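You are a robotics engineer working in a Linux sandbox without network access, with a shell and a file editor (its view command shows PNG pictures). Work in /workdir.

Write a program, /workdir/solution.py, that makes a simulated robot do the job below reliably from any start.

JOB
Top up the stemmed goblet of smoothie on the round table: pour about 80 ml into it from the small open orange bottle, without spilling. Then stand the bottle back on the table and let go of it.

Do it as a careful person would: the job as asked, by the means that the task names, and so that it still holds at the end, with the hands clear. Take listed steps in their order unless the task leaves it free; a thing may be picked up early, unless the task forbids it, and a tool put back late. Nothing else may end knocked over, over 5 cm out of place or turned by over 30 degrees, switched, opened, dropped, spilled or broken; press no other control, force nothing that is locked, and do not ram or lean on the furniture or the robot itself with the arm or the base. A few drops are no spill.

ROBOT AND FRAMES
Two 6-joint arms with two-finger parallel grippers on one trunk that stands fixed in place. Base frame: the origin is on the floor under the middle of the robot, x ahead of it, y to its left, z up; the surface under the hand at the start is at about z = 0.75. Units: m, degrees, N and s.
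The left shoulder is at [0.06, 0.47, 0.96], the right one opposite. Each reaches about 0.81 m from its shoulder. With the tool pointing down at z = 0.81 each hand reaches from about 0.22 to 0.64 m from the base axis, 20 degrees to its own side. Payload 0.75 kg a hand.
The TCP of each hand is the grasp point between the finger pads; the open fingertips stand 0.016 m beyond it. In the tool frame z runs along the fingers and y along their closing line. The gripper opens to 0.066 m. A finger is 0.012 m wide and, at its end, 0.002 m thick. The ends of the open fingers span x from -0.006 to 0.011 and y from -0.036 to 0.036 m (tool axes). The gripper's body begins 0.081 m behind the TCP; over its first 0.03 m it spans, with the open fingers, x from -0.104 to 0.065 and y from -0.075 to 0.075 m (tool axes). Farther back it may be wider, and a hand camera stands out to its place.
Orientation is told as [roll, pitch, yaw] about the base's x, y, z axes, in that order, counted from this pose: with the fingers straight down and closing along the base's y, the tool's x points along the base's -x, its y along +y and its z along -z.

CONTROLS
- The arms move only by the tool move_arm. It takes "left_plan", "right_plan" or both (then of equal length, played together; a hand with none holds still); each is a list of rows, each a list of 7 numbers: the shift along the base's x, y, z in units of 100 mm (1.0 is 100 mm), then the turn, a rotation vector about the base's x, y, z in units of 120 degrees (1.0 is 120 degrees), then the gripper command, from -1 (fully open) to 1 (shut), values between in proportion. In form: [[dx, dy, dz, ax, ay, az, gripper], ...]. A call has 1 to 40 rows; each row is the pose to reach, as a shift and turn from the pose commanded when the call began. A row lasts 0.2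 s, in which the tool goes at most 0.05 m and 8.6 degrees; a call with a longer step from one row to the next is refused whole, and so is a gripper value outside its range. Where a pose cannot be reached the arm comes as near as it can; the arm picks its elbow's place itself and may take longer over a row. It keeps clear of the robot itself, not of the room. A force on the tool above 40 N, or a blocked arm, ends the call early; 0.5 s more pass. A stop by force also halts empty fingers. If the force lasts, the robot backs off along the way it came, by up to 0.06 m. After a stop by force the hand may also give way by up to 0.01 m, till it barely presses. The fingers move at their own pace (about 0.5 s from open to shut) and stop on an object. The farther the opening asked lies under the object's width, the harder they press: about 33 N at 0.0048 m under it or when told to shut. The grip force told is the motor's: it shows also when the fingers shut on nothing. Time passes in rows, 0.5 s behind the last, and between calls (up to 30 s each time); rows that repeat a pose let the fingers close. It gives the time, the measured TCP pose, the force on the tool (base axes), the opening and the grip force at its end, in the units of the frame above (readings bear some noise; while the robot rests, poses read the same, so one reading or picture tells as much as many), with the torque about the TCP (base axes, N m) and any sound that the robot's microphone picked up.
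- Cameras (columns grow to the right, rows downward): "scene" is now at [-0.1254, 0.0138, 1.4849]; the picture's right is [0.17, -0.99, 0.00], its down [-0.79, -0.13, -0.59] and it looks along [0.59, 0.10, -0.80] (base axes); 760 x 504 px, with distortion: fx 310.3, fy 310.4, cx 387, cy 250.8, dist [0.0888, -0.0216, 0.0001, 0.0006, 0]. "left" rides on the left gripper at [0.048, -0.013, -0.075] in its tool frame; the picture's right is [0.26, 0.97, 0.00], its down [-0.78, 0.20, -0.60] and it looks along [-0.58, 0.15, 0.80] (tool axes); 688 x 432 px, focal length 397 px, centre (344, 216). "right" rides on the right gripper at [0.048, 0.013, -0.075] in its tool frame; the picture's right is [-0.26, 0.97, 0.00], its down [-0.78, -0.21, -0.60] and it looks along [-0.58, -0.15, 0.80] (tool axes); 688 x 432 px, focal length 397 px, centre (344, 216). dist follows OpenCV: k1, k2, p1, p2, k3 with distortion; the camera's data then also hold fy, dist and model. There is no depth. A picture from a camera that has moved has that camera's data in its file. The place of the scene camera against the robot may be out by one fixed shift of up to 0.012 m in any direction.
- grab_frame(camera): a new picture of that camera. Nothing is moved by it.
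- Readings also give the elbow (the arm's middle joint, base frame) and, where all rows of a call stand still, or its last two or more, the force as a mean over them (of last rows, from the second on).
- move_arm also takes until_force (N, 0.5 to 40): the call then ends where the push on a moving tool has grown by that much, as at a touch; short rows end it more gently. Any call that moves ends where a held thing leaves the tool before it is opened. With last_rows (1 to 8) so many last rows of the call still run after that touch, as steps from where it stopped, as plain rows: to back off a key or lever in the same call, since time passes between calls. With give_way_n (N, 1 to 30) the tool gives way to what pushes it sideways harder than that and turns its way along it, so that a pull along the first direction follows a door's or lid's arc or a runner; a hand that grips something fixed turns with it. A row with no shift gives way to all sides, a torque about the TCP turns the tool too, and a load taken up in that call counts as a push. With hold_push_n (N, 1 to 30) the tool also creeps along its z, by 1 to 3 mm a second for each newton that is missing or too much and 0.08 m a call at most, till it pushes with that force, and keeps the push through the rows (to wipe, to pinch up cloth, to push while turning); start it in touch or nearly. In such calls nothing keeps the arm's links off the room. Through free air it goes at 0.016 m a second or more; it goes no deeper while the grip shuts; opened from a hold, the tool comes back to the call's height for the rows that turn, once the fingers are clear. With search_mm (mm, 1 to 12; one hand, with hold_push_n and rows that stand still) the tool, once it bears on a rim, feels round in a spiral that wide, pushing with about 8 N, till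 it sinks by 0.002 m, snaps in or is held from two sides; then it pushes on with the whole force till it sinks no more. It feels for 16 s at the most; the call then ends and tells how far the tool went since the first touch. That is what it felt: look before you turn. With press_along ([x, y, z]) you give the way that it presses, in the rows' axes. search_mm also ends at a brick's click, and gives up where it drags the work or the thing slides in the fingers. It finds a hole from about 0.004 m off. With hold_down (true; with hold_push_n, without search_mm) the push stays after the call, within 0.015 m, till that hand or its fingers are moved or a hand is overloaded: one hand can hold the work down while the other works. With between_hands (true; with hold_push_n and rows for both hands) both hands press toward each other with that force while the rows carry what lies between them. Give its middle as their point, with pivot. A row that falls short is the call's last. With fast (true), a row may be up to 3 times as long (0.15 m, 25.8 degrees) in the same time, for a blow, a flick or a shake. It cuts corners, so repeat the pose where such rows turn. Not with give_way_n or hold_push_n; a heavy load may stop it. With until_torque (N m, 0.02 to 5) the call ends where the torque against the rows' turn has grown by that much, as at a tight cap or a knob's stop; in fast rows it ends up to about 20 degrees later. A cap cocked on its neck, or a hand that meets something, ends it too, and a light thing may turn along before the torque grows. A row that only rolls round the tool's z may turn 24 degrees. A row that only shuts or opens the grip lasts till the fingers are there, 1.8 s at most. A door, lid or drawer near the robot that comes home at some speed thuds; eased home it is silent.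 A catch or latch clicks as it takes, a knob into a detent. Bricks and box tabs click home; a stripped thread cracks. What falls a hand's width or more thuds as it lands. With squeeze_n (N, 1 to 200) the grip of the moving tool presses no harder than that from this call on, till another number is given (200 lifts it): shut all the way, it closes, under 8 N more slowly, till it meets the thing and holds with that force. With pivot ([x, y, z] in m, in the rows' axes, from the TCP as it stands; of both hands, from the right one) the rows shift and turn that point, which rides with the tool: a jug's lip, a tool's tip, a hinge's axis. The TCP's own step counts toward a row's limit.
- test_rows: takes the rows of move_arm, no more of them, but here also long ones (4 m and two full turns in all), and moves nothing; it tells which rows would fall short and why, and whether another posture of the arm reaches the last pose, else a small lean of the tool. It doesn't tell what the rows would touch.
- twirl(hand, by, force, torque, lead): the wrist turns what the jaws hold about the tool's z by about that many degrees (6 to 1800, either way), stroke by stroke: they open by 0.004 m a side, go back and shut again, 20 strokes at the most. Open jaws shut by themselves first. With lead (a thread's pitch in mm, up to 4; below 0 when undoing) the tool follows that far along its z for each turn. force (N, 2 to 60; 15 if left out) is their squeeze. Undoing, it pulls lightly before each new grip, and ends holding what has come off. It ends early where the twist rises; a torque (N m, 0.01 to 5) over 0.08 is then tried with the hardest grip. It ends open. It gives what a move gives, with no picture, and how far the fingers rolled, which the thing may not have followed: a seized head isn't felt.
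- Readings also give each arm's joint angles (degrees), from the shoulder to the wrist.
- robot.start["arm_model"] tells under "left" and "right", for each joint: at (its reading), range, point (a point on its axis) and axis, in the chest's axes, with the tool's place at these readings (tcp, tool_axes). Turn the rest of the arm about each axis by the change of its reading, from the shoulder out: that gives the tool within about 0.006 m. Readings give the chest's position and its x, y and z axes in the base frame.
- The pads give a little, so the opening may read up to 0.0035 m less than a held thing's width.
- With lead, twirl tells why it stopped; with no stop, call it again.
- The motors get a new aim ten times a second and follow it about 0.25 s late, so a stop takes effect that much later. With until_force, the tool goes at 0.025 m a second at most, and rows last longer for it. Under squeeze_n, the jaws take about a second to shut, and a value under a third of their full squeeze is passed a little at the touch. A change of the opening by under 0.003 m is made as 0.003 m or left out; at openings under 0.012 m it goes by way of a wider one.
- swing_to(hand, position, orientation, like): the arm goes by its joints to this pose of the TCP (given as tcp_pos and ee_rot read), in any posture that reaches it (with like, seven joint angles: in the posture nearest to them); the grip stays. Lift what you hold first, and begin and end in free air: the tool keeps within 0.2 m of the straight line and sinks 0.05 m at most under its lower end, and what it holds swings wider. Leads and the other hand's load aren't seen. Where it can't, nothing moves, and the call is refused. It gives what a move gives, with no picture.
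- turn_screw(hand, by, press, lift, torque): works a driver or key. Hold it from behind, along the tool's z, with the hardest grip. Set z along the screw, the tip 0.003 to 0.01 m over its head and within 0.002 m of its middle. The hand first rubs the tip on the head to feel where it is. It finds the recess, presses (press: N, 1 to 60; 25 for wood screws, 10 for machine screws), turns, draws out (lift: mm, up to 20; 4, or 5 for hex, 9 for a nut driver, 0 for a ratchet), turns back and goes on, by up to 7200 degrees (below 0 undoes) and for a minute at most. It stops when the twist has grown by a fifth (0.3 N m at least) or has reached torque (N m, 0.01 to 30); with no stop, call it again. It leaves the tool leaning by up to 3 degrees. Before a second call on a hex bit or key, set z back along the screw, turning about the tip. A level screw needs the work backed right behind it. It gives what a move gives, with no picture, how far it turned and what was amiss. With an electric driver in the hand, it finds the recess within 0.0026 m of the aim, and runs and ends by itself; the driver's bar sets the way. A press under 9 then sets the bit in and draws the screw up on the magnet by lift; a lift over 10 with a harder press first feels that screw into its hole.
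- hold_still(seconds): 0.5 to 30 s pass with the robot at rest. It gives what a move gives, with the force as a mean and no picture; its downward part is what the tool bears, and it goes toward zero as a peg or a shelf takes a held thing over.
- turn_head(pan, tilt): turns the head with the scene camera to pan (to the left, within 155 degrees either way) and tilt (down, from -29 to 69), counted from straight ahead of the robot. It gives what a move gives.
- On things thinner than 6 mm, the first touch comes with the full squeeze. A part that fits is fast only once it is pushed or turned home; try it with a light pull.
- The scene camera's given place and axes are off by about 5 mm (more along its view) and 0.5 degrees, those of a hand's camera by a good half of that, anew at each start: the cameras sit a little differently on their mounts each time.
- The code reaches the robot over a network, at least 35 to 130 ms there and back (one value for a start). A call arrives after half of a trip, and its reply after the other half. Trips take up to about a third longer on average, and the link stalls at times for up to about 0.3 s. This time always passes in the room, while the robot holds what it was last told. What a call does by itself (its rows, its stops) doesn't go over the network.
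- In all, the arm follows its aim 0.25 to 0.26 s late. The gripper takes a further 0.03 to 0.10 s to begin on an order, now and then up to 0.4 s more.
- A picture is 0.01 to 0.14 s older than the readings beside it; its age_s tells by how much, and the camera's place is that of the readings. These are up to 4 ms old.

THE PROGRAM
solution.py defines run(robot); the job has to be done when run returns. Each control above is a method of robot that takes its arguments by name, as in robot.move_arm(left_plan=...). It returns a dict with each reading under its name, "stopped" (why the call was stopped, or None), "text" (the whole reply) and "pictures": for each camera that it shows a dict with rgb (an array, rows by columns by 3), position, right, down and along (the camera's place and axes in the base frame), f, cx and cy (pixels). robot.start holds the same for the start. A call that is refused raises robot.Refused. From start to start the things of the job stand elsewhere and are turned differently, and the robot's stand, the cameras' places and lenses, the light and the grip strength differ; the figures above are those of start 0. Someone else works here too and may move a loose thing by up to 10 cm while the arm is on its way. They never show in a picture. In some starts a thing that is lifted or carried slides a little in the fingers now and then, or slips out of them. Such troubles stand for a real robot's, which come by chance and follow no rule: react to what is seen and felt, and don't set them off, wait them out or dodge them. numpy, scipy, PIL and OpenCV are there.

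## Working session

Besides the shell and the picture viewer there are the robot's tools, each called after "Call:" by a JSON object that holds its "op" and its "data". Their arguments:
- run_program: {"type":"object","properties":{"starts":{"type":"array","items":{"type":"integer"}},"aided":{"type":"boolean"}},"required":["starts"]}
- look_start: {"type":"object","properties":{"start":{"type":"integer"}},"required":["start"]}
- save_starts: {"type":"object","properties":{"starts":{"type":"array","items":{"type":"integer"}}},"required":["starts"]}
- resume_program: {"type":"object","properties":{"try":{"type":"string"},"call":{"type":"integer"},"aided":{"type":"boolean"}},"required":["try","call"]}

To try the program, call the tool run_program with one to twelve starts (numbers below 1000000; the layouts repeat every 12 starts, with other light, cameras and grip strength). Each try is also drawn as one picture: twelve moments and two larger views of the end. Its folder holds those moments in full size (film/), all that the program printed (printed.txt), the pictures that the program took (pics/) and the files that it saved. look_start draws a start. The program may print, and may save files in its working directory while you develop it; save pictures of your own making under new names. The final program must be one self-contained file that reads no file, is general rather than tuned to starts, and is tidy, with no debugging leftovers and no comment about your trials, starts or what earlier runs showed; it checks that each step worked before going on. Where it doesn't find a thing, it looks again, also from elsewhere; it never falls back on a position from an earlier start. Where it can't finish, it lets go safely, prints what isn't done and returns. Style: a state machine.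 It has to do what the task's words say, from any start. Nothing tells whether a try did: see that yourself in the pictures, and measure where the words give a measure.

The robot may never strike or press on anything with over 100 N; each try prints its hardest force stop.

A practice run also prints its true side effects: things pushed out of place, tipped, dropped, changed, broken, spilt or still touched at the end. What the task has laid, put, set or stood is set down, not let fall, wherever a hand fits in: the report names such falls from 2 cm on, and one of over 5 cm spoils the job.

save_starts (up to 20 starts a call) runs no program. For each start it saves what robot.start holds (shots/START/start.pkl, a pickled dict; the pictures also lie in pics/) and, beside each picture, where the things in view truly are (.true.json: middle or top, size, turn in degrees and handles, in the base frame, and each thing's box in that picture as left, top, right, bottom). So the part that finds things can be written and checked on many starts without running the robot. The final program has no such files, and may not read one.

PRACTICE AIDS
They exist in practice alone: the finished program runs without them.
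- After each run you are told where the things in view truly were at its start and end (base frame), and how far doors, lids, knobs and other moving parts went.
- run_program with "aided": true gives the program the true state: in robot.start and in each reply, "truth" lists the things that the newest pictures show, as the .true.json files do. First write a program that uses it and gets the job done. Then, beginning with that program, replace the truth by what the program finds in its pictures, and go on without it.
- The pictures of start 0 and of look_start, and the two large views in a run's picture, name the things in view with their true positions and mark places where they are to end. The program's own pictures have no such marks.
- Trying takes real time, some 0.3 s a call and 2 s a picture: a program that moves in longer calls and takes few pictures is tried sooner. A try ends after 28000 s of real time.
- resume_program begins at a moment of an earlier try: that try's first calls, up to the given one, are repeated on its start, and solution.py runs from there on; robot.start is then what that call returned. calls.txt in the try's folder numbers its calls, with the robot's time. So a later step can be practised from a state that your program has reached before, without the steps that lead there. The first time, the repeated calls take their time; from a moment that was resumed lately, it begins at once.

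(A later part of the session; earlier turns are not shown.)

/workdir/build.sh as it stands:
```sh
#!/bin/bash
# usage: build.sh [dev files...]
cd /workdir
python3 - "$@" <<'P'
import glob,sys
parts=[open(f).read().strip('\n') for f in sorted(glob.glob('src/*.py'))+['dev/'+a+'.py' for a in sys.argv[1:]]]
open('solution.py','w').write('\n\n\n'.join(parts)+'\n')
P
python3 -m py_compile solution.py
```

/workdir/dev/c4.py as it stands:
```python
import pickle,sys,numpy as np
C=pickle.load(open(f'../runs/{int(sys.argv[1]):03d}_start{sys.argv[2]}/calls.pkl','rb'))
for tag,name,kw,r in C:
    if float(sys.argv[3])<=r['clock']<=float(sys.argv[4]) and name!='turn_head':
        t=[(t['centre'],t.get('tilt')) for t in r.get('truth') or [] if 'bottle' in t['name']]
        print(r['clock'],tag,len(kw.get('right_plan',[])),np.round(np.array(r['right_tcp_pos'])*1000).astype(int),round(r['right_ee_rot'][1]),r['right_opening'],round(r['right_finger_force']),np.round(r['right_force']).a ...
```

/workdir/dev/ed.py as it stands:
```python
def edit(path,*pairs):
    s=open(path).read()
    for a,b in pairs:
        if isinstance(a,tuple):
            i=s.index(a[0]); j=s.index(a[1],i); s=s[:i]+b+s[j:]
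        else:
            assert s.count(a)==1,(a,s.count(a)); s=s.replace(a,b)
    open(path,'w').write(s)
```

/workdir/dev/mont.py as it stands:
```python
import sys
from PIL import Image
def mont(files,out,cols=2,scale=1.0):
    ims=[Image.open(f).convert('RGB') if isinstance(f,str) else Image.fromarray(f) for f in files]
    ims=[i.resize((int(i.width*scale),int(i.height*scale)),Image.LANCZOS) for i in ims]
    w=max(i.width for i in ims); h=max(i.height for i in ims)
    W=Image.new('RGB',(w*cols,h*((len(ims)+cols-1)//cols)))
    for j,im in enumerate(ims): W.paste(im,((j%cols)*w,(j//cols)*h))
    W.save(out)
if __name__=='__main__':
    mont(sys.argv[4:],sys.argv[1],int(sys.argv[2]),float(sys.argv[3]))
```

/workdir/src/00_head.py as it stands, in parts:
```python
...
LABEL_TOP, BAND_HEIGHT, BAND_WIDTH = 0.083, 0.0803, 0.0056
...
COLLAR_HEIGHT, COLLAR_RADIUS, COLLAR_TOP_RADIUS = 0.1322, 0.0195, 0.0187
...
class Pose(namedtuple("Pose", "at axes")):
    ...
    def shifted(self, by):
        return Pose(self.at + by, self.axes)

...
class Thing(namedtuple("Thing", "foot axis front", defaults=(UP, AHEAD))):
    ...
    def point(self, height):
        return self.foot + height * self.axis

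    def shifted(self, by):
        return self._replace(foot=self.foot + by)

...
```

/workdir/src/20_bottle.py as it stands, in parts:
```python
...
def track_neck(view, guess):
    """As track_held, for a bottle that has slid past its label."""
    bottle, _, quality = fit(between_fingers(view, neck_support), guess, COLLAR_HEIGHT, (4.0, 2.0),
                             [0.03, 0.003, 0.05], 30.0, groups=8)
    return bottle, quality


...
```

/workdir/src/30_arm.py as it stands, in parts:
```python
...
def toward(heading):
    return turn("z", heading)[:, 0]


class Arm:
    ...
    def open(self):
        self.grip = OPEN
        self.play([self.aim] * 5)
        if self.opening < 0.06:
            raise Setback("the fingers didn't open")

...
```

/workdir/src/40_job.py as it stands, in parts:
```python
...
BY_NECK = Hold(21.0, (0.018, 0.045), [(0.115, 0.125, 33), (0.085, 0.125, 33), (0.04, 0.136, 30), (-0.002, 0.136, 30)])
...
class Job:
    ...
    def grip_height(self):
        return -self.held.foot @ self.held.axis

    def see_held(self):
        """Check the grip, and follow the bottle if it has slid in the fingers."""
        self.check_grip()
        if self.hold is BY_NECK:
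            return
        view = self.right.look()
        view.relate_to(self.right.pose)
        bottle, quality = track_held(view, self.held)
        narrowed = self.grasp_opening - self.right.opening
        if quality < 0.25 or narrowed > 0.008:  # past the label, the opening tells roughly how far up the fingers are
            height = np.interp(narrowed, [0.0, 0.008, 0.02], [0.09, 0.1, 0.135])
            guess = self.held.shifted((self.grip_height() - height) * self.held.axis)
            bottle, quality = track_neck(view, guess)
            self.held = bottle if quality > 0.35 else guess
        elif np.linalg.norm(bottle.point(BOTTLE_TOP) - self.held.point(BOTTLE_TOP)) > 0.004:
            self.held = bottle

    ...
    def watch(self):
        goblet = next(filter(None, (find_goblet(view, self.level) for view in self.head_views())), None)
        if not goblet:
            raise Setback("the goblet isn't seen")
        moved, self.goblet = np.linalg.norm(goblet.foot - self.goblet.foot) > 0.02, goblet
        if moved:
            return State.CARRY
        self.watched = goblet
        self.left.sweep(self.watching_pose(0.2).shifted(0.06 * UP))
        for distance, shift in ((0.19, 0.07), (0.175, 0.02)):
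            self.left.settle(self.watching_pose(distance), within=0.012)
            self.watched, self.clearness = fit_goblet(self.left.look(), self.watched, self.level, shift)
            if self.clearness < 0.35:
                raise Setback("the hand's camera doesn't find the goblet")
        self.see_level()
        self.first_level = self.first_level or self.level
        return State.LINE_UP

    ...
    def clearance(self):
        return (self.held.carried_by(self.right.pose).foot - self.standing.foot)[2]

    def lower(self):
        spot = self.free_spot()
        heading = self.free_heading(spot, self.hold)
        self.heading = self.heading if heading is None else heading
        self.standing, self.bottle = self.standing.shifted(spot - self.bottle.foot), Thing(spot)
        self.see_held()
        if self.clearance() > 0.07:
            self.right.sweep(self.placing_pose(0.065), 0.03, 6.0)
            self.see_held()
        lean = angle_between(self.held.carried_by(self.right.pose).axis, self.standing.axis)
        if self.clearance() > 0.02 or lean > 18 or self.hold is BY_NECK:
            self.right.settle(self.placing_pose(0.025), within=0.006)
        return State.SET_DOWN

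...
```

```bash
cd /workdir/dev; cat > n5.py <<'E'
from data import *
import glob,re
for d in sorted(glob.glob('/workdir/runs/03[1-6]_start*'))+sorted(glob.glob('/workdir/runs/029_start*')):
    run,s=map(int,re.findall(r'(\d+)_start(\d+)',d)[0])
    try: T=open(d+'/trace.txt').read().splitlines()
    except: continue
    ops=[];cur=None;qs=[]
    for l in T:
        if l.startswith('== grasp'): cur=[]; ops.append(cur)
        if l.startswith(' held') and cur is not None:
            m=re.search(r'\] \[([\d.]*)\] (0\.\d+)',l)
            if m:
                cur.append(float(m.group(2))*1000)
                if m.group(1): qs.append(float(m.group(1)))
    print(run,s,' | '.join('%.1f: %+.1f..%+.1f'%(c[0],c[0]-max(c),c[0]-min(c)) for c in ops if c),' q %.2f..%.2f'%(min(qs),max(qs)) if qs else '')
E
python3 n5.py
```

```text
31 10 49.0: +0.0..+0.3  q 0.36..0.40
31 12 51.2: +0.0..+0.4  q 0.32..0.41
31 15 50.5: +0.0..+1.0  q 0.38..0.45
31 24 50.3: +0.0..+0.3  q 0.37..0.43
31 25 48.8: +0.0..+28.8  q 0.19..0.38
31 28 50.5: +0.0..+0.3  q 0.38..0.43
31 3 50.8: +0.0..+1.2 | 52.0: +0.0..+20.0  q 0.21..0.39
31 32 29.5: +0.0..+0.0 | 49.5: +0.0..+4.7  q 0.32..0.38
32 25  
32 3  
33 10 49.8: +0.0..+0.5  q 0.37..0.45
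33 12 50.9: -0.1..+0.1  q 0.33..0.42
33 25 53.2: +0.0..+4.2 | 50.3: +0.0..+2.3  q 0.34..0.39
33 26 49.5: +0.0..+0.0  q 0.36..0.41
33 3 50.8: +0.0..+1.2  q 0.36..0.41
33 32 29.5: +0.0..+0.0 | 51.1: +0.0..+3.0  q 0.36..0.40
33 34 49.9: +0.0..+0.8  q 0.34..0.40
33 8 30.9: +0.0..+0.0 | 32.0: +0.0..+0.0 | 50.2: -0.2..+1.3  q 0.34..0.41
34 10 48.4: +0.0..+0.5  q 0.35..0.42
34 12 50.9: +0.0..+1.6  q 0.33..0.42
34 20 27.9: +0.0..+0.0 | 45.6: +0.0..+0.3  q 0.33..0.38
34 25 48.5: +0.0..+3.5  q 0.37..0.41
34 26 49.9: +0.0..+1.9  q 0.34..0.39
34 3 50.0: +0.0..+6.4 | 50.8: +0.0..+10.4 | 50.4: +0.0..+2.8  q 0.21..0.39
34 32 29.3: +0.0..+0.0 | 27.7: +0.0..+0.0 | 27.0: +0.0..+0.0 | 44.8: +0.0..+0.9  q 0.30..0.36
34 8 27.8: +0.0..+0.0 | 46.3: +0.0..+2.4  q 0.32..0.37
35 36 49.0: +0.0..+0.0  q 0.32..0.37
35 37 49.8: +0.0..+2.0  q 0.37..0.41
35 38 50.5: +0.0..+0.3  q 0.35..0.39
35 39 49.4: +0.0..+0.0  q 0.32..0.39
35 40 50.3: +0.0..+0.3  q 0.33..0.39
35 41 50.2: +0.0..+0.3  q 0.35..0.41
35 42 48.7: +0.0..+0.3  q 0.39..0.44
35 43 49.8: +0.0..+0.2  q 0.32..0.38
35 44 26.2: +0.0..+0.0 | 44.6: +0.0..+2.5  q 0.29..0.37
35 45 51.2: +0.0..+0.0 | 51.2: +0.0..+8.3 | 50.9: +0.0..+24.0  q 0.21..0.43
35 46 48.6: +0.0..+0.7  q 0.33..0.38
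35 47 48.4: +0.0..+1.1  q 0.36..0.40
36 25 50.8: +0.0..+0.0  q 0.38..0.39
36 3 49.6: -0.4..+0.0 | 48.8: +0.0..+14.8 | 51.2: +0.0..+3.2  q 0.21..0.44
36 32 30.8: +0.0..+1.3 | 49.7: -1.8..+0.4 | 49.7: -0.2..+0.6  q 0.32..0.38
36 44 30.0: +0.0..+0.0 | 49.7: +0.0..+0.8  q 0.33..0.37
36 45 51.2: +0.0..+0.3  q 0.39..0.43
36 8 31.5: +0.0..+1.9 | 52.0: +0.0..+2.6 | 49.4: +0.0..+0.5  q 0.35..0.45
29 24 48.8: +0.0..+2.6  q 0.34..0.40
29 25 44.2: +0.0..+0.0 | 45.5: +0.0..+1.5  q 0.33..0.42
29 26 48.0: +0.0..+0.4  q 0.35..0.42
29 27 47.5: +0.0..+0.2  q 0.34..0.40
29 28 48.7: +0.0..+1.9  q 0.34..0.40
29 29 47.3: +0.0..+0.0  q 0.31..0.38
29 30 47.6: +0.0..+0.0  q 0.36..0.43
29 31 48.1: +0.0..+0.3  q 0.34..0.38
29 32 29.9: +0.0..+0.0 | 47.7: +0.0..+6.8  q 0.33..0.37
29 33 47.3: +0.0..+0.2  q 0.38..0.41
29 34 47.2: +0.0..+1.2  q 0.34..0.40
29 35 49.4: +0.0..+0.1  q 0.34..0.38
```

```bash
cd /workdir/dev; cat > /tmp/e.py <<'E'
from ed import edit
edit('/workdir/src/40_job.py',
("""        narrowed = self.grasp_opening - self.right.opening
        if quality < 0.25 or narrowed > 0.008:  # past the label, the opening tells roughly how far up the fingers are
            height = np.interp(narrowed, [0.0, 0.008, 0.02], [0.09, 0.1, 0.135])
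            guess = self.held.shifted((self.grip_height() - height) * self.held.axis)
            bottle, quality = track_neck(view, guess)
            self.held = bottle if quality > 0.35 else guess
""","""        narrowed = max(self.grasp_opening - self.right.opening, 0)
        if quality < 0.25 + 7 * narrowed:  # past the label, the opening tells how far up the fingers are
            height = np.interp(narrowed, [0.0, 0.002, 0.01, 0.022], [0.094, 0.099, 0.11, 0.13])
            guess = self.held.shifted((self.grip_height() - height) * self.held.axis)
            bottle, quality = track_neck(view, guess)
            leans_into_hand = quality > 0.35 and bottle.point(COLLAR_HEIGHT)[2] < -0.02
            self.held = bottle if leans_into_hand else guess
"""),
("""        if self.clearance() > 0.02 or lean > 18 or self.hold is BY_NECK:
""","""        liftable = self.grip_height() < LABEL_TOP + 0.01 or self.right.opening < 0.032  # not by its sloping shoulder
        if self.hold is BY_NECK or (liftable and (self.clearance() > 0.02 or lean > 18)):
"""))
E
PYTHONPATH=. python3 /tmp/e.py; cd ..; ./build.sh spy trace drop; awk 'length>120{print FILENAME": "FNR}' src/*.py
```

```text
(no output)
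```

Call:
{"op": "run_program", "data": {"starts": [2,45], "aided": true}}

```text
start 2: the program ran to its end; ended at 330 s after 233 calls; force stops 0; side effects: none; picture: runs/038_start2/film.png
truly, at the start (base frame, m): smoothie bottle middle [0.312, -0.076, 0.824], turned -94.0 degrees; goblet middle [0.526, -0.167, 0.837], turned 176.0 degrees
truly, at the end (base frame, m): smoothie bottle middle [0.317, -0.067, 0.824], turned -98.0 degrees; goblet middle [0.526, -0.167, 0.837], turned 176.0 degrees; placemat middle [0.651, 0.42, 0.752], its own corners [[0.415, 0.589, 0.753], [0.409, 0.273, 0.755], [0.872, 0.261, 0.756], [0.878, 0.577, 0.751]], 100% lying open
drop 41 0.0473 ([0.314, -0.074, 0.824], 0)
LIFT: the bottle slides in the fingers
  est lean 1 clear -0
  let go ([0.314, -0.073, 0.824], 0) ([0.314, -0.074, 0.824], 0)
drop 55 0.0359 ([0.314, -0.073, 0.824], 0)
LIFT: the bottle slides in the fingers
  est lean 1 clear 0
  let go ([0.314, -0.071, 0.824], 1) ([0.314, -0.073, 0.824], 0)
drop 62 0.0307 ([0.315, -0.072, 0.824], 0)
LIFT: the bottle slides in the fingers
  est lean 0 clear -0
  let go ([0.316, -0.07, 0.824], 1) ([0.315, -0.071, 0.824], 1)
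drop 46 0.0406 ([0.316, -0.071, 0.824], 0)
LIFT: the bottle slides in the fingers
  est lean 2 clear -2
  let go ([0.317, -0.07, 0.824], 1) ([0.316, -0.071, 0.824], 0)
drop 70 0.0302 ([0.317, -0.067, 0.824], 0)
LIFT: the bottle slides in the fingers
  est lean 1 clear 8
  let go ([0.318, -0.066, 0.824], 1) ([0.317, -0.067, 0.824], 0)
Poured about 0 ml.
Not done: the goblet should have got 80 ml.

start 45: the program ran to its end; ended at 290 s after 210 calls; force stops 0; side effects: none; picture: runs/038_start45/film.png
truly, at the start (base frame, m): smoothie bottle middle [0.412, -0.03, 0.824], turned 164.0 degrees; goblet middle [0.604, -0.041, 0.837], turned 12.0 degrees; lid middle [0.38, 0.18, 0.757], turned -90.0 degrees
truly, at the end (base frame, m): smoothie bottle middle [0.417, -0.036, 0.824], turned 152.0 degrees; goblet middle [0.604, -0.041, 0.837], turned 12.0 degrees; placemat middle [0.751, 0.421, 0.752], its own corners [[0.515, 0.589, 0.753], [0.509, 0.273, 0.755], [0.972, 0.262, 0.756], [0.978, 0.577, 0.751]], 100% lying open; lid middle [0.38, 0.18, 0.757], turned -90.0 degrees
drop 39 0.0512 ([0.411, -0.029, 0.824], 0)
drop 67 0.0451 ([0.41, -0.03, 0.824], 0)
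LIFT: the bottle slides in the fingers
  est lean 2 clear 1
  let go ([0.412, -0.028, 0.825], 2) ([0.411, -0.03, 0.824], 0)
drop 61 0.0326 ([0.412, -0.036, 0.824], 0)
LIFT: the bottle slides in the fingers
  est lean 0 clear 0
  let go ([0.413, -0.035, 0.824], 1) ([0.412, -0.035, 0.824], 0)
drop 51 0.04 ([0.415, -0.036, 0.824], 0)
LIFT: the bottle slides in the fingers
  est lean 0 clear 2
  let go ([0.416, -0.035, 0.824], 1) ([0.416, -0.036, 0.824], 0)
drop 67 0.0304 ([0.417, -0.036, 0.824], 0)
LIFT: the bottle slides in the fingers
  est lean 0 clear 1
  let go ([0.418, -0.035, 0.824], 1) ([0.417, -0.036, 0.824], 0)
Poured about 0 ml.
Not done: the goblet should have got 80 ml.
```

```bash
cd /workdir; grep -n -A22 "== lift" runs/038_start45/trace.txt | head -30
```

```text
12:== lift 42.0
13- held [-4.5  0.   2.6] [  0.3 -14.1] [0.41] 0.0512 ([0.41, -0.029, 0.838], 0)
14- held [-4.5  0.   2.6] [  0.3 -14.1] [0.41] 0.0512 ([0.411, -0.028, 0.846], 0)
15- held [-4.5  0.   2.6] [  0.3 -14.1] [0.42] 0.0512 ([0.411, -0.028, 0.855], 1)
16- held [-24.4  -1.8  -6.4] [ -0.9 -12.6] [0.29] 0.0512 ([0.411, -0.029, 0.824], 0)
17- held [45.7 -0.7  9.3] [ -0.9 -12.6] [0.45] 0.0451 ([0.41, -0.03, 0.824], 0)
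18-== recover 58.4
19-== lower 60.7
20- held [45.7 -0.7  9.3] [ -0.9 -12.6] [0.37] 0.0451 ([0.41, -0.031, 0.824], 0)
21-== set_down 60.7
22-== let_go 65.5
23-== back_off 67.3
24- q [0.55, 0.5, 0.49, 0.55] 90.0
25-== withdraw 71.9
26-== survey 79.8
27- q [] [408. -32. 750.] [599. -39. 752.] [373. 178. 750.]
28-== reach 80.9
29- q [0.55, 0.52, 0.47, 0.55] 51.53213668785245 (0.04, 0.06)
30-== grasp 88.8
31- stand [434.9 -58.9 823.4] [ 3.1 -3.4] tool [-19.3   0.9  64.9] [0.53] ([0.409, -0.033, 0.824], 0)
32- stand [433.  -56.2 823.2] [ 2.1 -4.3] tool [-5.3  4.  28. ] [0.48] ([0.409, -0.033, 0.824], 0)
33- stand [430.9 -58.1 821.4] [ 3.  -3.9] tool [-4.7 -0.1 25.2] [0.5] ([0.409, -0.033, 0.824], 0)
34- stand [428.5 -55.7 820.6] [ 2.7 -4.5] tool [ 1.8  2.7 -0.3] [0.45] ([0.409, -0.033, 0.824], 0)
--
36:== lift 106.9
37- held [-1.3 -0.2  0.5] [ -0.6 -13.8] [0.43] 0.0499 ([0.41, -0.035, 0.838], 0)
38- held [-1.3 -0.2  0.5] [ -0.6 -13.8] [0.43] 0.0499 ([0.41, -0.035, 0.847], 0)
39- held [-1.3 -0.2  0.5] [ -0.6 -13.8] [0.43] 0.0499 ([0.411, -0.036, 0.855], 1)
40- held [-1.3 -0.2  0.5] [ -0.6 -13.8] [0.43] 0.0499 ([0.411, -0.035, 0.862], 1)
41- held [-1.3 -0.2  0.5] [ -0.6 -13.8] [0.43] 0.0499 ([0.412, -0.035, 0.87], 1)
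```

```bash
cd /workdir/dev; cat > /tmp/e.py <<'E'
from ed import edit
edit('/workdir/src/40_job.py',
("""        if quality < 0.25 + 7 * narrowed:  # past the label, the opening tells how far up the fingers are
""","""        risen = -bottle.foot @ bottle.axis < self.grip_height() - 0.012
        past_label = quality < 0.25 + 7 * narrowed + 0.07 * risen  # either of these makes a poor fit suspect
        if past_label:  # there, the opening tells how far up the fingers are
"""))
E
PYTHONPATH=. python3 /tmp/e.py; cd ..; cat dev/spy.py; cat > dev/moved.py <<'E'
# ---- development only: pretend that things were elsewhere at the first survey
_sv=Job.survey; _N=[0]
def _survey(j):
    s=_sv(j); _N[0]+=1
    if _N[0]==1:
        a=np.random.default_rng(int(j.bottle.foot[0]*1e4)).uniform(0,360)
        j.bottle=j.bottle.shifted(0.09*toward(a)); print('pretend',a)
    return s
Job.survey=_survey
E
./build.sh spy trace moved
```

```text
# ---- development only
import pickle as _pickle, time as _time, traceback as _tb
np.set_printoptions(suppress=True, precision=1, linewidth=200)
LOG = []
class Spy:
    def __init__(s, robot):
        s._r = robot; s.start = robot.start; s.Refused = robot.Refused; s.last = robot.start; s.truth = {}; s.tag = ''; s.calls=[]
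        s._t(robot.start)
    def _t(s, r):
        for t in r.get('truth') or []: s.truth[t['name']] = t
    def __getattr__(s, name):
        f = getattr(s._r, name)
        def call(**kw):
            r = f(**kw); s._t(r)
            if name == 'grab_frame':
                c = kw['camera']
                LOG.append(dict(tag=s.tag, cam=c, pic=r['pictures'][c], truth=r.get('truth'), r={k: v for k, v in s.last.items() if k not in ('pictures','arm_model')}, notes={}))
            elif 'clock' in r:
                s.last = r; s.calls.append((s.tag,name,kw,{k: v for k, v in r.items() if k != 'pictures'}))
                odd = [(k, v) for k, v in r.items() if 'sound' in k or 'hear' in k or 'reach' in k]
                if odd or r['stopped']: print('!!', s.tag, name, r['stopped'], odd)
            return r
        return call
_run = run
def run(robot):
    spy = Spy(robot)
    try: _run(spy)
    except Exception: print(_tb.format_exc())
    finally:
        _pickle.dump(LOG, open('log.pkl', 'wb')); _pickle.dump(spy.calls, open('calls.pkl', 'wb'))
```

```bash
cd /workdir; cat >> dev/moved.py <<'E'
_ss=Job.see_standing; _M=[0]
def _see_standing(j,*a):
    _M[0]+=1
    if _M[0]==1:
        k=j.standing; j.standing=k.shifted(0.05*toward(j.heading+70))
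        try: _ss(j,*a); print('bottle shift missed')
        finally: j.standing=k
    else: _ss(j,*a)
Job.see_standing=_see_standing
_lu=Job.line_up; _K=[0]
def _line_up(j):
    _K[0]+=1
    if _K[0]==1: j.watched=j.watched.shifted(0.03*toward(j.bottle.foot[0]*1e5))
    return _lu(j)
Job.line_up=_line_up
E
./build.sh spy trace moved
```

```text
(no output)
```

Call:
{"op": "run_program", "data": {"starts": [11,7], "aided": true}}

```text
start 11: the program ran to its end; ended at 276 s after 233 calls; force stops 0; side effects: none; picture: runs/039_start11/film.png
truly, at the start (base frame, m): smoothie bottle middle [0.328, -0.039, 0.824], turned -19.0 degrees; goblet middle [0.491, -0.102, 0.837], turned -152.0 degrees; placemat middle [0.651, 0.471, 0.752], its own corners [[0.415, 0.639, 0.753], [0.409, 0.323, 0.755], [0.872, 0.312, 0.756], [0.878, 0.627, 0.751]], 100% lying open; lid middle [0.28, 0.23, 0.757], turned -90.0 degrees
truly, at the end (base frame, m): smoothie bottle middle [0.329, -0.037, 0.824], turned -17.0 degrees; goblet middle [0.491, -0.102, 0.837], turned -152.0 degrees; placemat middle [0.651, 0.471, 0.752], its own corners [[0.415, 0.639, 0.753], [0.409, 0.323, 0.755], [0.872, 0.312, 0.756], [0.878, 0.627, 0.751]], 100% lying open; lid middle [0.28, 0.23, 0.757], turned -90.0 degrees
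pretend 203.8013825418871
REACH: something on the table has been moved
GRASP: the bottle isn't where it was
LINE_UP: the goblet isn't where it was
Poured about 83 ml.

start 7: the program ran to its end; ended at 267 s after 226 calls; force stops 0; side effects: none; picture: runs/039_start7/film.png
truly, at the start (base frame, m): smoothie bottle middle [0.326, -0.051, 0.824], turned -112.0 degrees; goblet middle [0.566, 0.025, 0.838], turned 37.0 degrees; lid middle [0.28, 0.23, 0.757], turned -90.0 degrees
truly, at the end (base frame, m): smoothie bottle middle [0.329, -0.05, 0.824], turned -112.0 degrees; goblet middle [0.566, 0.025, 0.838], turned 37.0 degrees; placemat middle [0.651, 0.471, 0.752], its own corners [[0.415, 0.639, 0.753], [0.409, 0.323, 0.755], [0.872, 0.312, 0.756], [0.878, 0.627, 0.751]], 100% lying open; lid middle [0.28, 0.23, 0.757], turned -90.0 degrees
pretend 289.28525286023444
REACH: something on the table has been moved
GRASP: the bottle isn't where it was
LINE_UP: the goblet isn't where it was
Poured about 88 ml.
```

```bash
cd /workdir; sed -n '/== watch/,$p' runs/039_start7/trace.txt | grep -v held | cut -c1-170
```

```text
== watch 103.5
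 q [0.49, 0.49, 0.41] 89.1
== line_up 113.8
 lip t 119.6 tilt 45.0 45.2 ml 0.0 seen [-107.6   22.2   43.2] true [-104.5   30.1   39.8] mis [0. 0. 0.] [0.29]
== recover 119.6
== carry 130.8
== watch 131.8
 q [0.5, 0.48, 0.41] 89.3
== line_up 142.1
 lip t 148.0 tilt 45.0 45.2 ml 0.8 seen [-101.8   30.1   43. ] true [-104.6   29.7   42.8] mis [ 5.6  8.7 -3.3] [0.4]
 lip t 153.0 tilt 45.0 45.2 ml 0.8 seen [-59.4  15.2  50.7] true [-63.4  12.7  49.8] mis [ 6.9 11.1 -1.9] [0.38]
 lip t 156.9 tilt 45.0 45.3 ml 1.3 seen [-21.2   9.2  55.2] true [-26.    6.2  53.8] mis [ 7.8 11.9 -1. ] [0.4]
== pour 156.9
 lip t 159.9 tilt 49.0 48.3 ml 1.7 seen [-16.7   8.6  53.4] true [-21.2   5.5  52.3] mis [ 7.2 11.1 -1.4] [0.35]
 lip t 162.4 tilt 53.0 52.7 ml 1.7 seen [-14.2   8.5  41.7] true [-17.8   5.5  40.3] mis [ 6.1 11.3 -2. ] [0.36]
 lip t 165.3 tilt 57.0 56.6 ml 1.3 seen [-11.1   6.1  42.7] true [-14.5   3.8  41.4] mis [ 5.7 11.  -1.4] [0.33]
 lip t 167.7 tilt 59.0 58.8 ml 1.7 seen [-10.    6.1  39.6] true [-13.5   2.7  38.1] mis [ 4.  15.  -3.4] [0.35]
 lip t 170.1 tilt 61.0 61.2 ml 1.7 seen [-7.9  5.4 34. ] true [-10.9   2.3  32.3] mis [ 4.2 14.4 -3.4] [0.33]
 lip t 172.5 tilt 63.0 62.5 ml 1.3 seen [-6.2  6.3 32.3] true [-9.2  3.  31.1] mis [ 3.6 15.1 -4. ] [0.35]
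 lip t 174.8 tilt 65.0 64.5 ml 1.3 seen [-6.5  6.5 32.3] true [-10.    3.   30.5] mis [ 3.6 14.9 -2.7] [0.32]
 lip t 177.4 tilt 67.0 66.3 ml 1.3 seen [-8.3  6.  32.1] true [-10.8   4.9  30.9] mis [ 4.5  9.8 -2.7] [0.32]
 lip t 179.7 tilt 69.0 68.3 ml 1.3 seen [-6.9  6.1 30.6] true [-10.4   4.7  30.3] mis [ 4.6 10.2 -2.2] [0.33]
 lip t 182.2 tilt 71.0 69.6 ml 1.7 seen [-4.8  5.4 33.6] true [-8.   4.4 31.7] mis [ 5.1  9.7 -2.2] [0.32]
 lip t 184.8 tilt 73.0 72.2 ml 1.7 seen [-1.2  5.8 33.7] true [-6.4  2.9 33. ] mis [ 6.2 10.9 -1.6] [0.36]
 lip t 187.3 tilt 75.0 73.8 ml 0.4 seen [-0.5  5.3 33.2] true [-6.3  2.8 31.4] mis [ 6.6 11.1 -1.7] [0.31]
 lip t 189.8 tilt 77.0 75.6 ml 12.0 seen [-1.9  5.2 32.9] true [-7.7  3.  31.7] mis [ 5.9 10.8 -1.7] [0.34]
 lip t 192.4 tilt 79.0 78.0 ml 26.8 seen [-3.8  4.2 34.2] true [-8.5  2.6 34.1] mis [ 5.2  9.9 -2. ] [0.32]
 lip t 195.1 tilt 80.9 79.6 ml 45.4 seen [-4.   5.4 34.2] true [-10.    3.7  32.5] mis [ 6.1 10.8 -2.3] [0.36]
 lip t 197.5 tilt 82.1 80.9 ml 59.8 seen [-5.1  5.6 33.6] true [-10.1   3.6  32.1] mis [ 5.1 10.9 -2.3] [0.35]
 lip t 200.2 tilt 82.9 81.5 ml 67.6 seen [-2.3  5.5 32.1] true [-7.4  3.3 30.8] mis [ 6.4 11.  -2.1] [0.38]
 lip t 202.6 tilt 83.3 82.1 ml 74.9 seen [-2.   4.3 34.4] true [-6.   2.7 33.8] mis [ 4.8 10.1 -1.5] [0.4]
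 lip t 204.9 tilt 83.7 82.2 ml 75.9 seen [-1.1  5.3 34.4] true [-7.4  3.7 33.8] mis [ 6.8 11.2 -2. ] [0.38]
 lip t 207.8 tilt 84.1 82.1 ml 76.4 seen [-1.4  5.7 34.2] true [-7.4  3.7 33.8] mis [ 6.5 11.2 -2.1] [0.41]
 lip t 210.3 tilt 84.5 83.1 ml 78.4 seen [-4.4  5.2 35.2] true [-9.7  3.5 34.5] mis [ 5.7 10.5 -1.5] [0.41]
 q [0.47] 107.8
== measure 213.6
 q [0.49] 108.0
== bring_back 218.5
== lower 236.2
== set_down 243.5
== let_go 249.1
== back_off 251.3
 q [0.52, 0.54, 0.44, 0.54] 108.0
== withdraw 256.2
== survey 266.0
 q [] [321. -51. 750.] [557.  24. 752.] [276. 224. 750.]
```

```bash
cd /workdir/dev; cat > /tmp/e.py <<'E'
from ed import edit
edit('/workdir/src/40_job.py',
("""        self.first_level = self.first_level or self.level
""","""        if not self.steepest:
            self.first_level = self.level
"""))
E
PYTHONPATH=. python3 /tmp/e.py; cd ..; ./build.sh; cat > dev/lint.py <<'E'
import ast,collections
src=open('/workdir/solution.py').read(); t=ast.parse(src)
loads=collections.Counter()
for n in ast.walk(t):
    if isinstance(n,ast.Name) and isinstance(n.ctx,ast.Load): loads[n.id]+=1
    if isinstance(n,ast.Attribute) and isinstance(n.ctx,ast.Load): loads[n.attr]+=1
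for n in ast.walk(t):
    if isinstance(n,(ast.FunctionDef,ast.ClassDef)) and not loads[n.name] and not loads[n.name.upper()]: print('unused def',n.name)
    if isinstance(n,ast.Name) and isinstance(n.ctx,ast.Store) and not loads[n.id] and n.id!='_': print('unused name',n.id,n.lineno)
    if isinstance(n,ast.Attribute) and isinstance(n.ctx,ast.Store) and not loads[n.attr]: print('unused attr',n.attr,n.lineno)
    if isinstance(n,ast.FunctionDef):
        used={m.id for m in ast.walk(n) if isinstance(m,ast.Name) and isinstance(m.ctx,ast.Load)}
        for a in n.args.args:
            if a.arg not in used and a.arg not in('self','_'): print('unused arg',n.name,a.arg)
        for m in ast.walk(n):
            if isinstance(m,ast.Name) and isinstance(m.ctx,ast.Store) and m.id not in used and m.id!='_': print('unused local',n.name,m.id)
for i,l in enumerate(src.splitlines(),1):
    if len(l)>120 or l!=l.rstrip(): print('line',i)
E
python3 dev/lint.py; rm -rf dev/src_v5; cp -r src dev/src_v5; ./build.sh spy trace; df -h /workdir | tail -1
```

```text
unused def __init__
unused def __init__
unused def __init__
/dev/vda        252G   15G   67G  19% /
```

Call:
{"op": "run_program", "data": {"starts": [48,49,50,51,52,53,54,55,56,57,58,59]}}

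```text
start 48: the program ran to its end; ended at 225 s after 181 calls; force stops 0; side effects: none; picture: runs/040_start48/film.png
truly, at the start (base frame, m): smoothie bottle middle [0.277, 0.074, 0.824], turned 114.0 degrees; goblet middle [0.457, -0.046, 0.838], turned 37.0 degrees; lid middle [0.28, 0.28, 0.757], turned -90.0 degrees
truly, at the end (base frame, m): smoothie bottle middle [0.279, 0.078, 0.824], turned 114.0 degrees; goblet middle [0.457, -0.046, 0.838], turned 37.0 degrees; placemat middle [0.651, 0.52, 0.752], its own corners [[0.415, 0.689, 0.753], [0.409, 0.373, 0.755], [0.872, 0.361, 0.756], [0.878, 0.677, 0.751]], 100% lying open; lid middle [0.28, 0.28, 0.757], turned -90.0 degrees
Poured about 79 ml.

start 49: the program ran to its end; ended at 209 s after 171 calls; force stops 0; side effects: none; picture: runs/040_start49/film.png
truly, at the start (base frame, m): smoothie bottle middle [0.346, 0.039, 0.824], turned 55.0 degrees; goblet middle [0.655, -0.119, 0.837], turned 84.0 degrees; lid middle [0.38, 0.23, 0.757], turned -90.0 degrees
truly, at the end (base frame, m): smoothie bottle middle [0.346, 0.044, 0.824], turned 56.0 degrees; goblet middle [0.655, -0.119, 0.837], turned 84.0 degrees; lid middle [0.38, 0.23, 0.757], turned -90.0 degrees; placemat middle [0.751, 0.47, 0.752], its own corners [[0.515, 0.639, 0.753], [0.509, 0.323, 0.755], [0.972, 0.311, 0.756], [0.978, 0.627, 0.751]], 100% lying open
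Poured about 80 ml.

start 50: the program ran to its end; ended at 212 s after 178 calls; force stops 0; side effects: none; picture: runs/040_start50/film.png
truly, at the start (base frame, m): smoothie bottle middle [0.312, -0.076, 0.824], turned -94.0 degrees; goblet middle [0.526, -0.167, 0.837], turned 176.0 degrees; lid middle [0.28, 0.18, 0.757], turned -90.0 degrees
truly, at the end (base frame, m): smoothie bottle middle [0.319, -0.074, 0.824], turned -96.0 degrees; goblet middle [0.526, -0.167, 0.837], turned 176.0 degrees; placemat middle [0.651, 0.42, 0.752], its own corners [[0.415, 0.589, 0.753], [0.409, 0.273, 0.755], [0.872, 0.261, 0.756], [0.878, 0.577, 0.751]], 100% lying open
Poured about 77 ml.

start 51: the program ran to its end; ended at 216 s after 183 calls; force stops 0; side effects: none; picture: runs/040_start51/film.png
truly, at the start (base frame, m): smoothie bottle middle [0.351, -0.075, 0.824], turned 43.0 degrees; goblet middle [0.654, -0.142, 0.837], turned 84.0 degrees
truly, at the end (base frame, m): smoothie bottle middle [0.354, -0.068, 0.824], turned 44.0 degrees; goblet middle [0.654, -0.142, 0.837], turned 84.0 degrees; placemat middle [0.651, 0.421, 0.752], its own corners [[0.415, 0.589, 0.753], [0.409, 0.273, 0.755], [0.872, 0.262, 0.756], [0.878, 0.577, 0.751]], 100% lying open; lid middle [0.28, 0.18, 0.757], turned -90.0 degrees
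Poured about 76 ml.

start 52: the program ran to its end; ended at 228 s after 177 calls; force stops 0; side effects: none; picture: runs/040_start52/film.png
truly, at the start (base frame, m): smoothie bottle middle [0.345, 0.03, 0.824], turned -98.0 degrees; goblet middle [0.687, -0.172, 0.837], turned -106.0 degrees; lid middle [0.33, 0.18, 0.757], turned -90.0 degrees
truly, at the end (base frame, m): smoothie bottle middle [0.347, 0.029, 0.824], turned -93.0 degrees; goblet middle [0.687, -0.172, 0.837], turned -106.0 degrees; placemat middle [0.701, 0.421, 0.752], its own corners [[0.465, 0.589, 0.753], [0.459, 0.273, 0.755], [0.922, 0.262, 0.756], [0.928, 0.577, 0.751]], 100% lying open; lid middle [0.33, 0.18, 0.757], turned -90.0 degrees
Poured about 78 ml.

start 53: the program ran to its end; ended at 229 s after 182 calls; force stops 0; side effects: none; picture: runs/040_start53/film.png
truly, at the start (base frame, m): smoothie bottle middle [0.261, -0.064, 0.824], turned -139.0 degrees; goblet middle [0.516, -0.091, 0.837], turned 155.0 degrees; lid middle [0.28, 0.18, 0.757], turned -90.0 degrees
truly, at the end (base frame, m): smoothie bottle middle [0.26, -0.062, 0.824], turned -139.0 degrees; goblet middle [0.516, -0.091, 0.837], turned 155.0 degrees; placemat middle [0.651, 0.421, 0.752], its own corners [[0.415, 0.589, 0.753], [0.409, 0.273, 0.755], [0.872, 0.262, 0.756], [0.878, 0.577, 0.751]], 100% lying open
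Poured about 81 ml.

start 54: the program ran to its end; ended at 225 s after 192 calls; force stops 0; side effects: none; picture: runs/040_start54/film.png
truly, at the start (base frame, m): smoothie bottle middle [0.384, 0.001, 0.824], turned 26.0 degrees; goblet middle [0.667, -0.091, 0.837], turned 66.0 degrees; lid middle [0.38, 0.23, 0.757], turned -90.0 degrees
truly, at the end (base frame, m): smoothie bottle middle [0.39, 0.007, 0.824], turned 26.0 degrees; goblet middle [0.667, -0.091, 0.837], turned 66.0 degrees; lid middle [0.38, 0.23, 0.757], turned -90.0 degrees; placemat middle [0.751, 0.471, 0.752], its own corners [[0.515, 0.639, 0.753], [0.509, 0.323, 0.755], [0.972, 0.312, 0.756], [0.978, 0.627, 0.751]], 100% lying open
Poured about 80 ml.

start 55: the program ran to its end; ended at 204 s after 171 calls; force stops 0; side effects: none; picture: runs/040_start55/film.png
truly, at the start (base frame, m): smoothie bottle middle [0.326, -0.051, 0.824], turned -112.0 degrees; goblet middle [0.566, 0.024, 0.838], turned 36.0 degrees; lid middle [0.28, 0.23, 0.757], turned -90.0 degrees
truly, at the end (base frame, m): smoothie bottle middle [0.328, -0.05, 0.824], turned -111.0 degrees; goblet middle [0.566, 0.024, 0.838], turned 36.0 degrees; placemat middle [0.651, 0.47, 0.752], its own corners [[0.415, 0.639, 0.753], [0.409, 0.323, 0.755], [0.872, 0.311, 0.756], [0.878, 0.627, 0.751]], 100% lying open; lid middle [0.28, 0.23, 0.757], turned -90.0 degrees
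Poured about 78 ml.

start 56: the program ran to its end; ended at 295 s after 246 calls; force stops 0; side effects: none; picture: runs/040_start56/film.png
truly, at the start (base frame, m): smoothie bottle middle [0.217, 0.135, 0.824], turned -8.0 degrees; goblet middle [0.591, 0.029, 0.837], turned -74.0 degrees; lid middle [0.28, 0.28, 0.757], turned -90.0 degrees
truly, at the end (base frame, m): smoothie bottle middle [0.264, 0.14, 0.824], turned -12.0 degrees; goblet middle [0.591, 0.029, 0.837], turned -74.0 degrees; placemat middle [0.651, 0.52, 0.752], its own corners [[0.415, 0.689, 0.753], [0.409, 0.373, 0.755], [0.872, 0.361, 0.756], [0.878, 0.677, 0.751]], 100% lying open; lid middle [0.28, 0.28, 0.757], turned -90.0 degrees
Poured about 76 ml.

start 57: the program ran to its end; ended at 204 s after 172 calls; force stops 0; side effects: none; picture: runs/040_start57/film.png
truly, at the start (base frame, m): smoothie bottle middle [0.412, -0.03, 0.824], turned 164.0 degrees; goblet middle [0.604, -0.041, 0.837], turned 12.0 degrees; lid middle [0.38, 0.18, 0.757], turned -90.0 degrees
truly, at the end (base frame, m): smoothie bottle middle [0.421, -0.029, 0.824], turned 164.0 degrees; goblet middle [0.604, -0.041, 0.837], turned 12.0 degrees; placemat middle [0.751, 0.421, 0.752], its own corners [[0.515, 0.589, 0.753], [0.509, 0.273, 0.755], [0.972, 0.262, 0.756], [0.978, 0.577, 0.751]], 100% lying open; lid middle [0.38, 0.18, 0.757], turned -90.0 degrees
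Poured about 85 ml.

start 58: the program ran to its end; ended at 226 s after 191 calls; force stops 0; side effects: none; picture: runs/040_start58/film.png
truly, at the start (base frame, m): smoothie bottle middle [0.406, 0.0, 0.824], turned -131.0 degrees; goblet middle [0.569, 0.04, 0.838], turned -142.0 degrees; lid middle [0.38, 0.28, 0.757], turned -90.0 degrees
truly, at the end (base frame, m): smoothie bottle middle [0.409, 0.006, 0.824], turned -131.0 degrees; goblet middle [0.569, 0.04, 0.838], turned -142.0 degrees; lid middle [0.38, 0.28, 0.757], turned -90.0 degrees; placemat middle [0.751, 0.521, 0.752], its own corners [[0.515, 0.689, 0.753], [0.509, 0.373, 0.755], [0.972, 0.362, 0.756], [0.978, 0.677, 0.751]], 100% lying open
Poured about 78 ml.

start 59: the program ran to its end; ended at 390 s after 309 calls; force stops 0; side effects: none; picture: runs/040_start59/film.png
truly, at the start (base frame, m): smoothie bottle middle [0.328, -0.039, 0.824], turned -19.0 degrees; goblet middle [0.491, -0.102, 0.837], turned -152.0 degrees; lid middle [0.28, 0.23, 0.757], turned -90.0 degrees
truly, at the end (base frame, m): smoothie bottle middle [0.325, -0.033, 0.824], turned -21.0 degrees; goblet middle [0.491, -0.102, 0.837], turned -152.0 degrees; placemat middle [0.651, 0.471, 0.752], its own corners [[0.415, 0.639, 0.753], [0.409, 0.323, 0.755], [0.872, 0.312, 0.756], [0.878, 0.627, 0.751]], 100% lying open; lid middle [0.28, 0.23, 0.757], turned -90.0 degrees
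LIFT: the bottle slides in the fingers
LIFT: the bottle isn't in the hand
LIFT: the bottle isn't in the hand
Poured about 74 ml.
```

```bash
cd /workdir; ls runs/040_start59; grep -n -B1 -A9 "== lift" runs/040_start59/trace.txt | cut -c1-150; cd dev; python3 c4.py 40 59 90 110 | cut -c1-200
```

```text
calls.pkl
calls.txt
film
film.png
log.pkl
pics
printed.txt
solution.py
trace.txt
10- stand [332.5 -34.1 807.9] [-1.8  2.1] tool [-3.3 -0.9 -0.2] [0.35] 
11:== lift 36.8
12- held [ 8.  -1.1  1.6] [  0.9 -14.6] [0.4] 0.049 
13- held [ 8.  -1.1  1.6] [  0.9 -14.6] [0.4] 0.049 
14- held [ 8.  -1.1  1.6] [  0.9 -14.6] [0.4] 0.049 
15- held [37.4 -0.7 12.8] [  0.1 -18.7] [0.29] 0.0477 
16-== recover 46.5
17-== lower 49.1
18- held [37.4 -0.7 12.8] [  0.1 -18.7] [0.35] 0.0474 
19-== set_down 49.1
20-== let_go 53.6
--
32- stand [331.2 -34.8 807.5] [-1.7  2.4] tool [-3.9 -1.1  0.9] [0.36] 
33:== lift 97.5
34- held [-3.9 -1.1  0.9] [  0.2 -14.7] [] 0.0521 
35-== recover 100.2
36-== lower 101.3
37- held [10.9 -0.8  4.1] [  0.  -15.6] [0.42] 0.0493 
38-== set_down 101.3
39-== let_go 105.8
40-== back_off 107.5
41- q [0.55, 0.45, 0.43, 0.55] 90.0
42-== withdraw 113.0
--
51- stand [331.3 -30.  807.9] [-2.   2.3] tool [-2.6 -0.9  1.5] [0.36] 
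52:== lift 147.5
53- held [-2.6 -0.9  1.5] [  0.2 -14.3] [0.36] 0.0496 
54- held [-2.6 -0.9  1.5] [  0.2 -14.3] [0.37] 0.0496 
55- held [-2.6 -0.9  1.5] [  0.2 -14.3] [0.36] 0.0496 
56- held [-2.6 -0.9  1.5] [  0.2 -14.3] [0.36] 0.0496 
57- held [-2.6 -0.9  1.5] [  0.2 -14.3] [0.37] 0.0496 
58- held [-2.6 -0.9  1.5] [  0.2 -14.3] [0.37] 0.0496 
59- held [-2.6 -0.9  1.5] [  0.2 -14.3] [0.36] 0.0496 
60- held [-2.6 -0.9  1.5] [  0.2 -14.3] [] 0.053 
61-== recover 164.6
--
77- stand [325.5 -36.2 807.5] [-1.8  2.5] tool [-3.1 -1.1  1.6] [0.36] 
78:== lift 217.0
79- held [-3.1 -1.1  1.6] [  0.1 -14. ] [0.37] 0.0496 
80- held [-3.1 -1.1  1.6] [  0.1 -14. ] [0.37] 0.0496 
81- held [-3.1 -1.1  1.6] [  0.1 -14. ] [0.37] 0.0496 
82- held [-3.1 -1.1  1.6] [  0.1 -14. ] [0.37] 0.0496 
83- held [-3.1 -1.1  1.6] [  0.1 -14. ] [0.37] 0.0496 
84- held [-3.1 -1.1  1.6] [  0.1 -14. ] [0.37] 0.0496 
85- held [-3.1 -1.1  1.6] [  0.1 -14. ] [0.37] 0.0496 
86- held [-3.1 -1.1  1.6] [  0.1 -14. ] [0.37] 0.0496 
87- held [-3.1 -1.1  1.6] [  0.1 -14. ] [0.37] 0.0496 
90.0 grasp 5 [319 -66 804] -73 0.066 0 [-5 -7 10]  
91.0 grasp 2 [320 -62 805] -74 0.066 0 [-5 -9  8]  
93.2 grasp 4 [329 -38 806] -74 0.066 0 [ -6 -10   9]  
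94.2 grasp 2 [329 -37 804] -73 0.066 0 [-6 -9  9]  
97.5 grasp 7 [330 -36 804] -73 0.0496 24 [-5 -9  6]  
99.5 lift 2 [330 -36 809] -73 0.0496 25 [  6   6 -17]  
100.2 lift 1 [329 -36 818] -73 0.0521 1 [  7   7 -16]  
101.3 recover 0 [329 -36 819] -73 0.0493 25 [  5   6 -15]  
103.5 set_down 2 [330 -35 819] -73 0.0496 25 [-7 -9 14]  
104.3 set_down 1 [331 -33 819] -74 0.0496 24 [-7 -8 15]  
105.0 set_down 1 [332 -32 819] -75 0.0496 25 [ -8 -11  19]  
105.8 set_down 1 [332 -32 819] -75 0.0496 25 [-2 -5  7]  
107.5 let_go 5 [330 -32 814] -74 0.066 0 [-1  0  4]  
108.9 back_off 4 [323 -60 806] -73 0.066 0 [  6   9 -14]  
109.9 back_off 2 [323 -60 817] -74 0.066 0 [  7   9 -13]  
```

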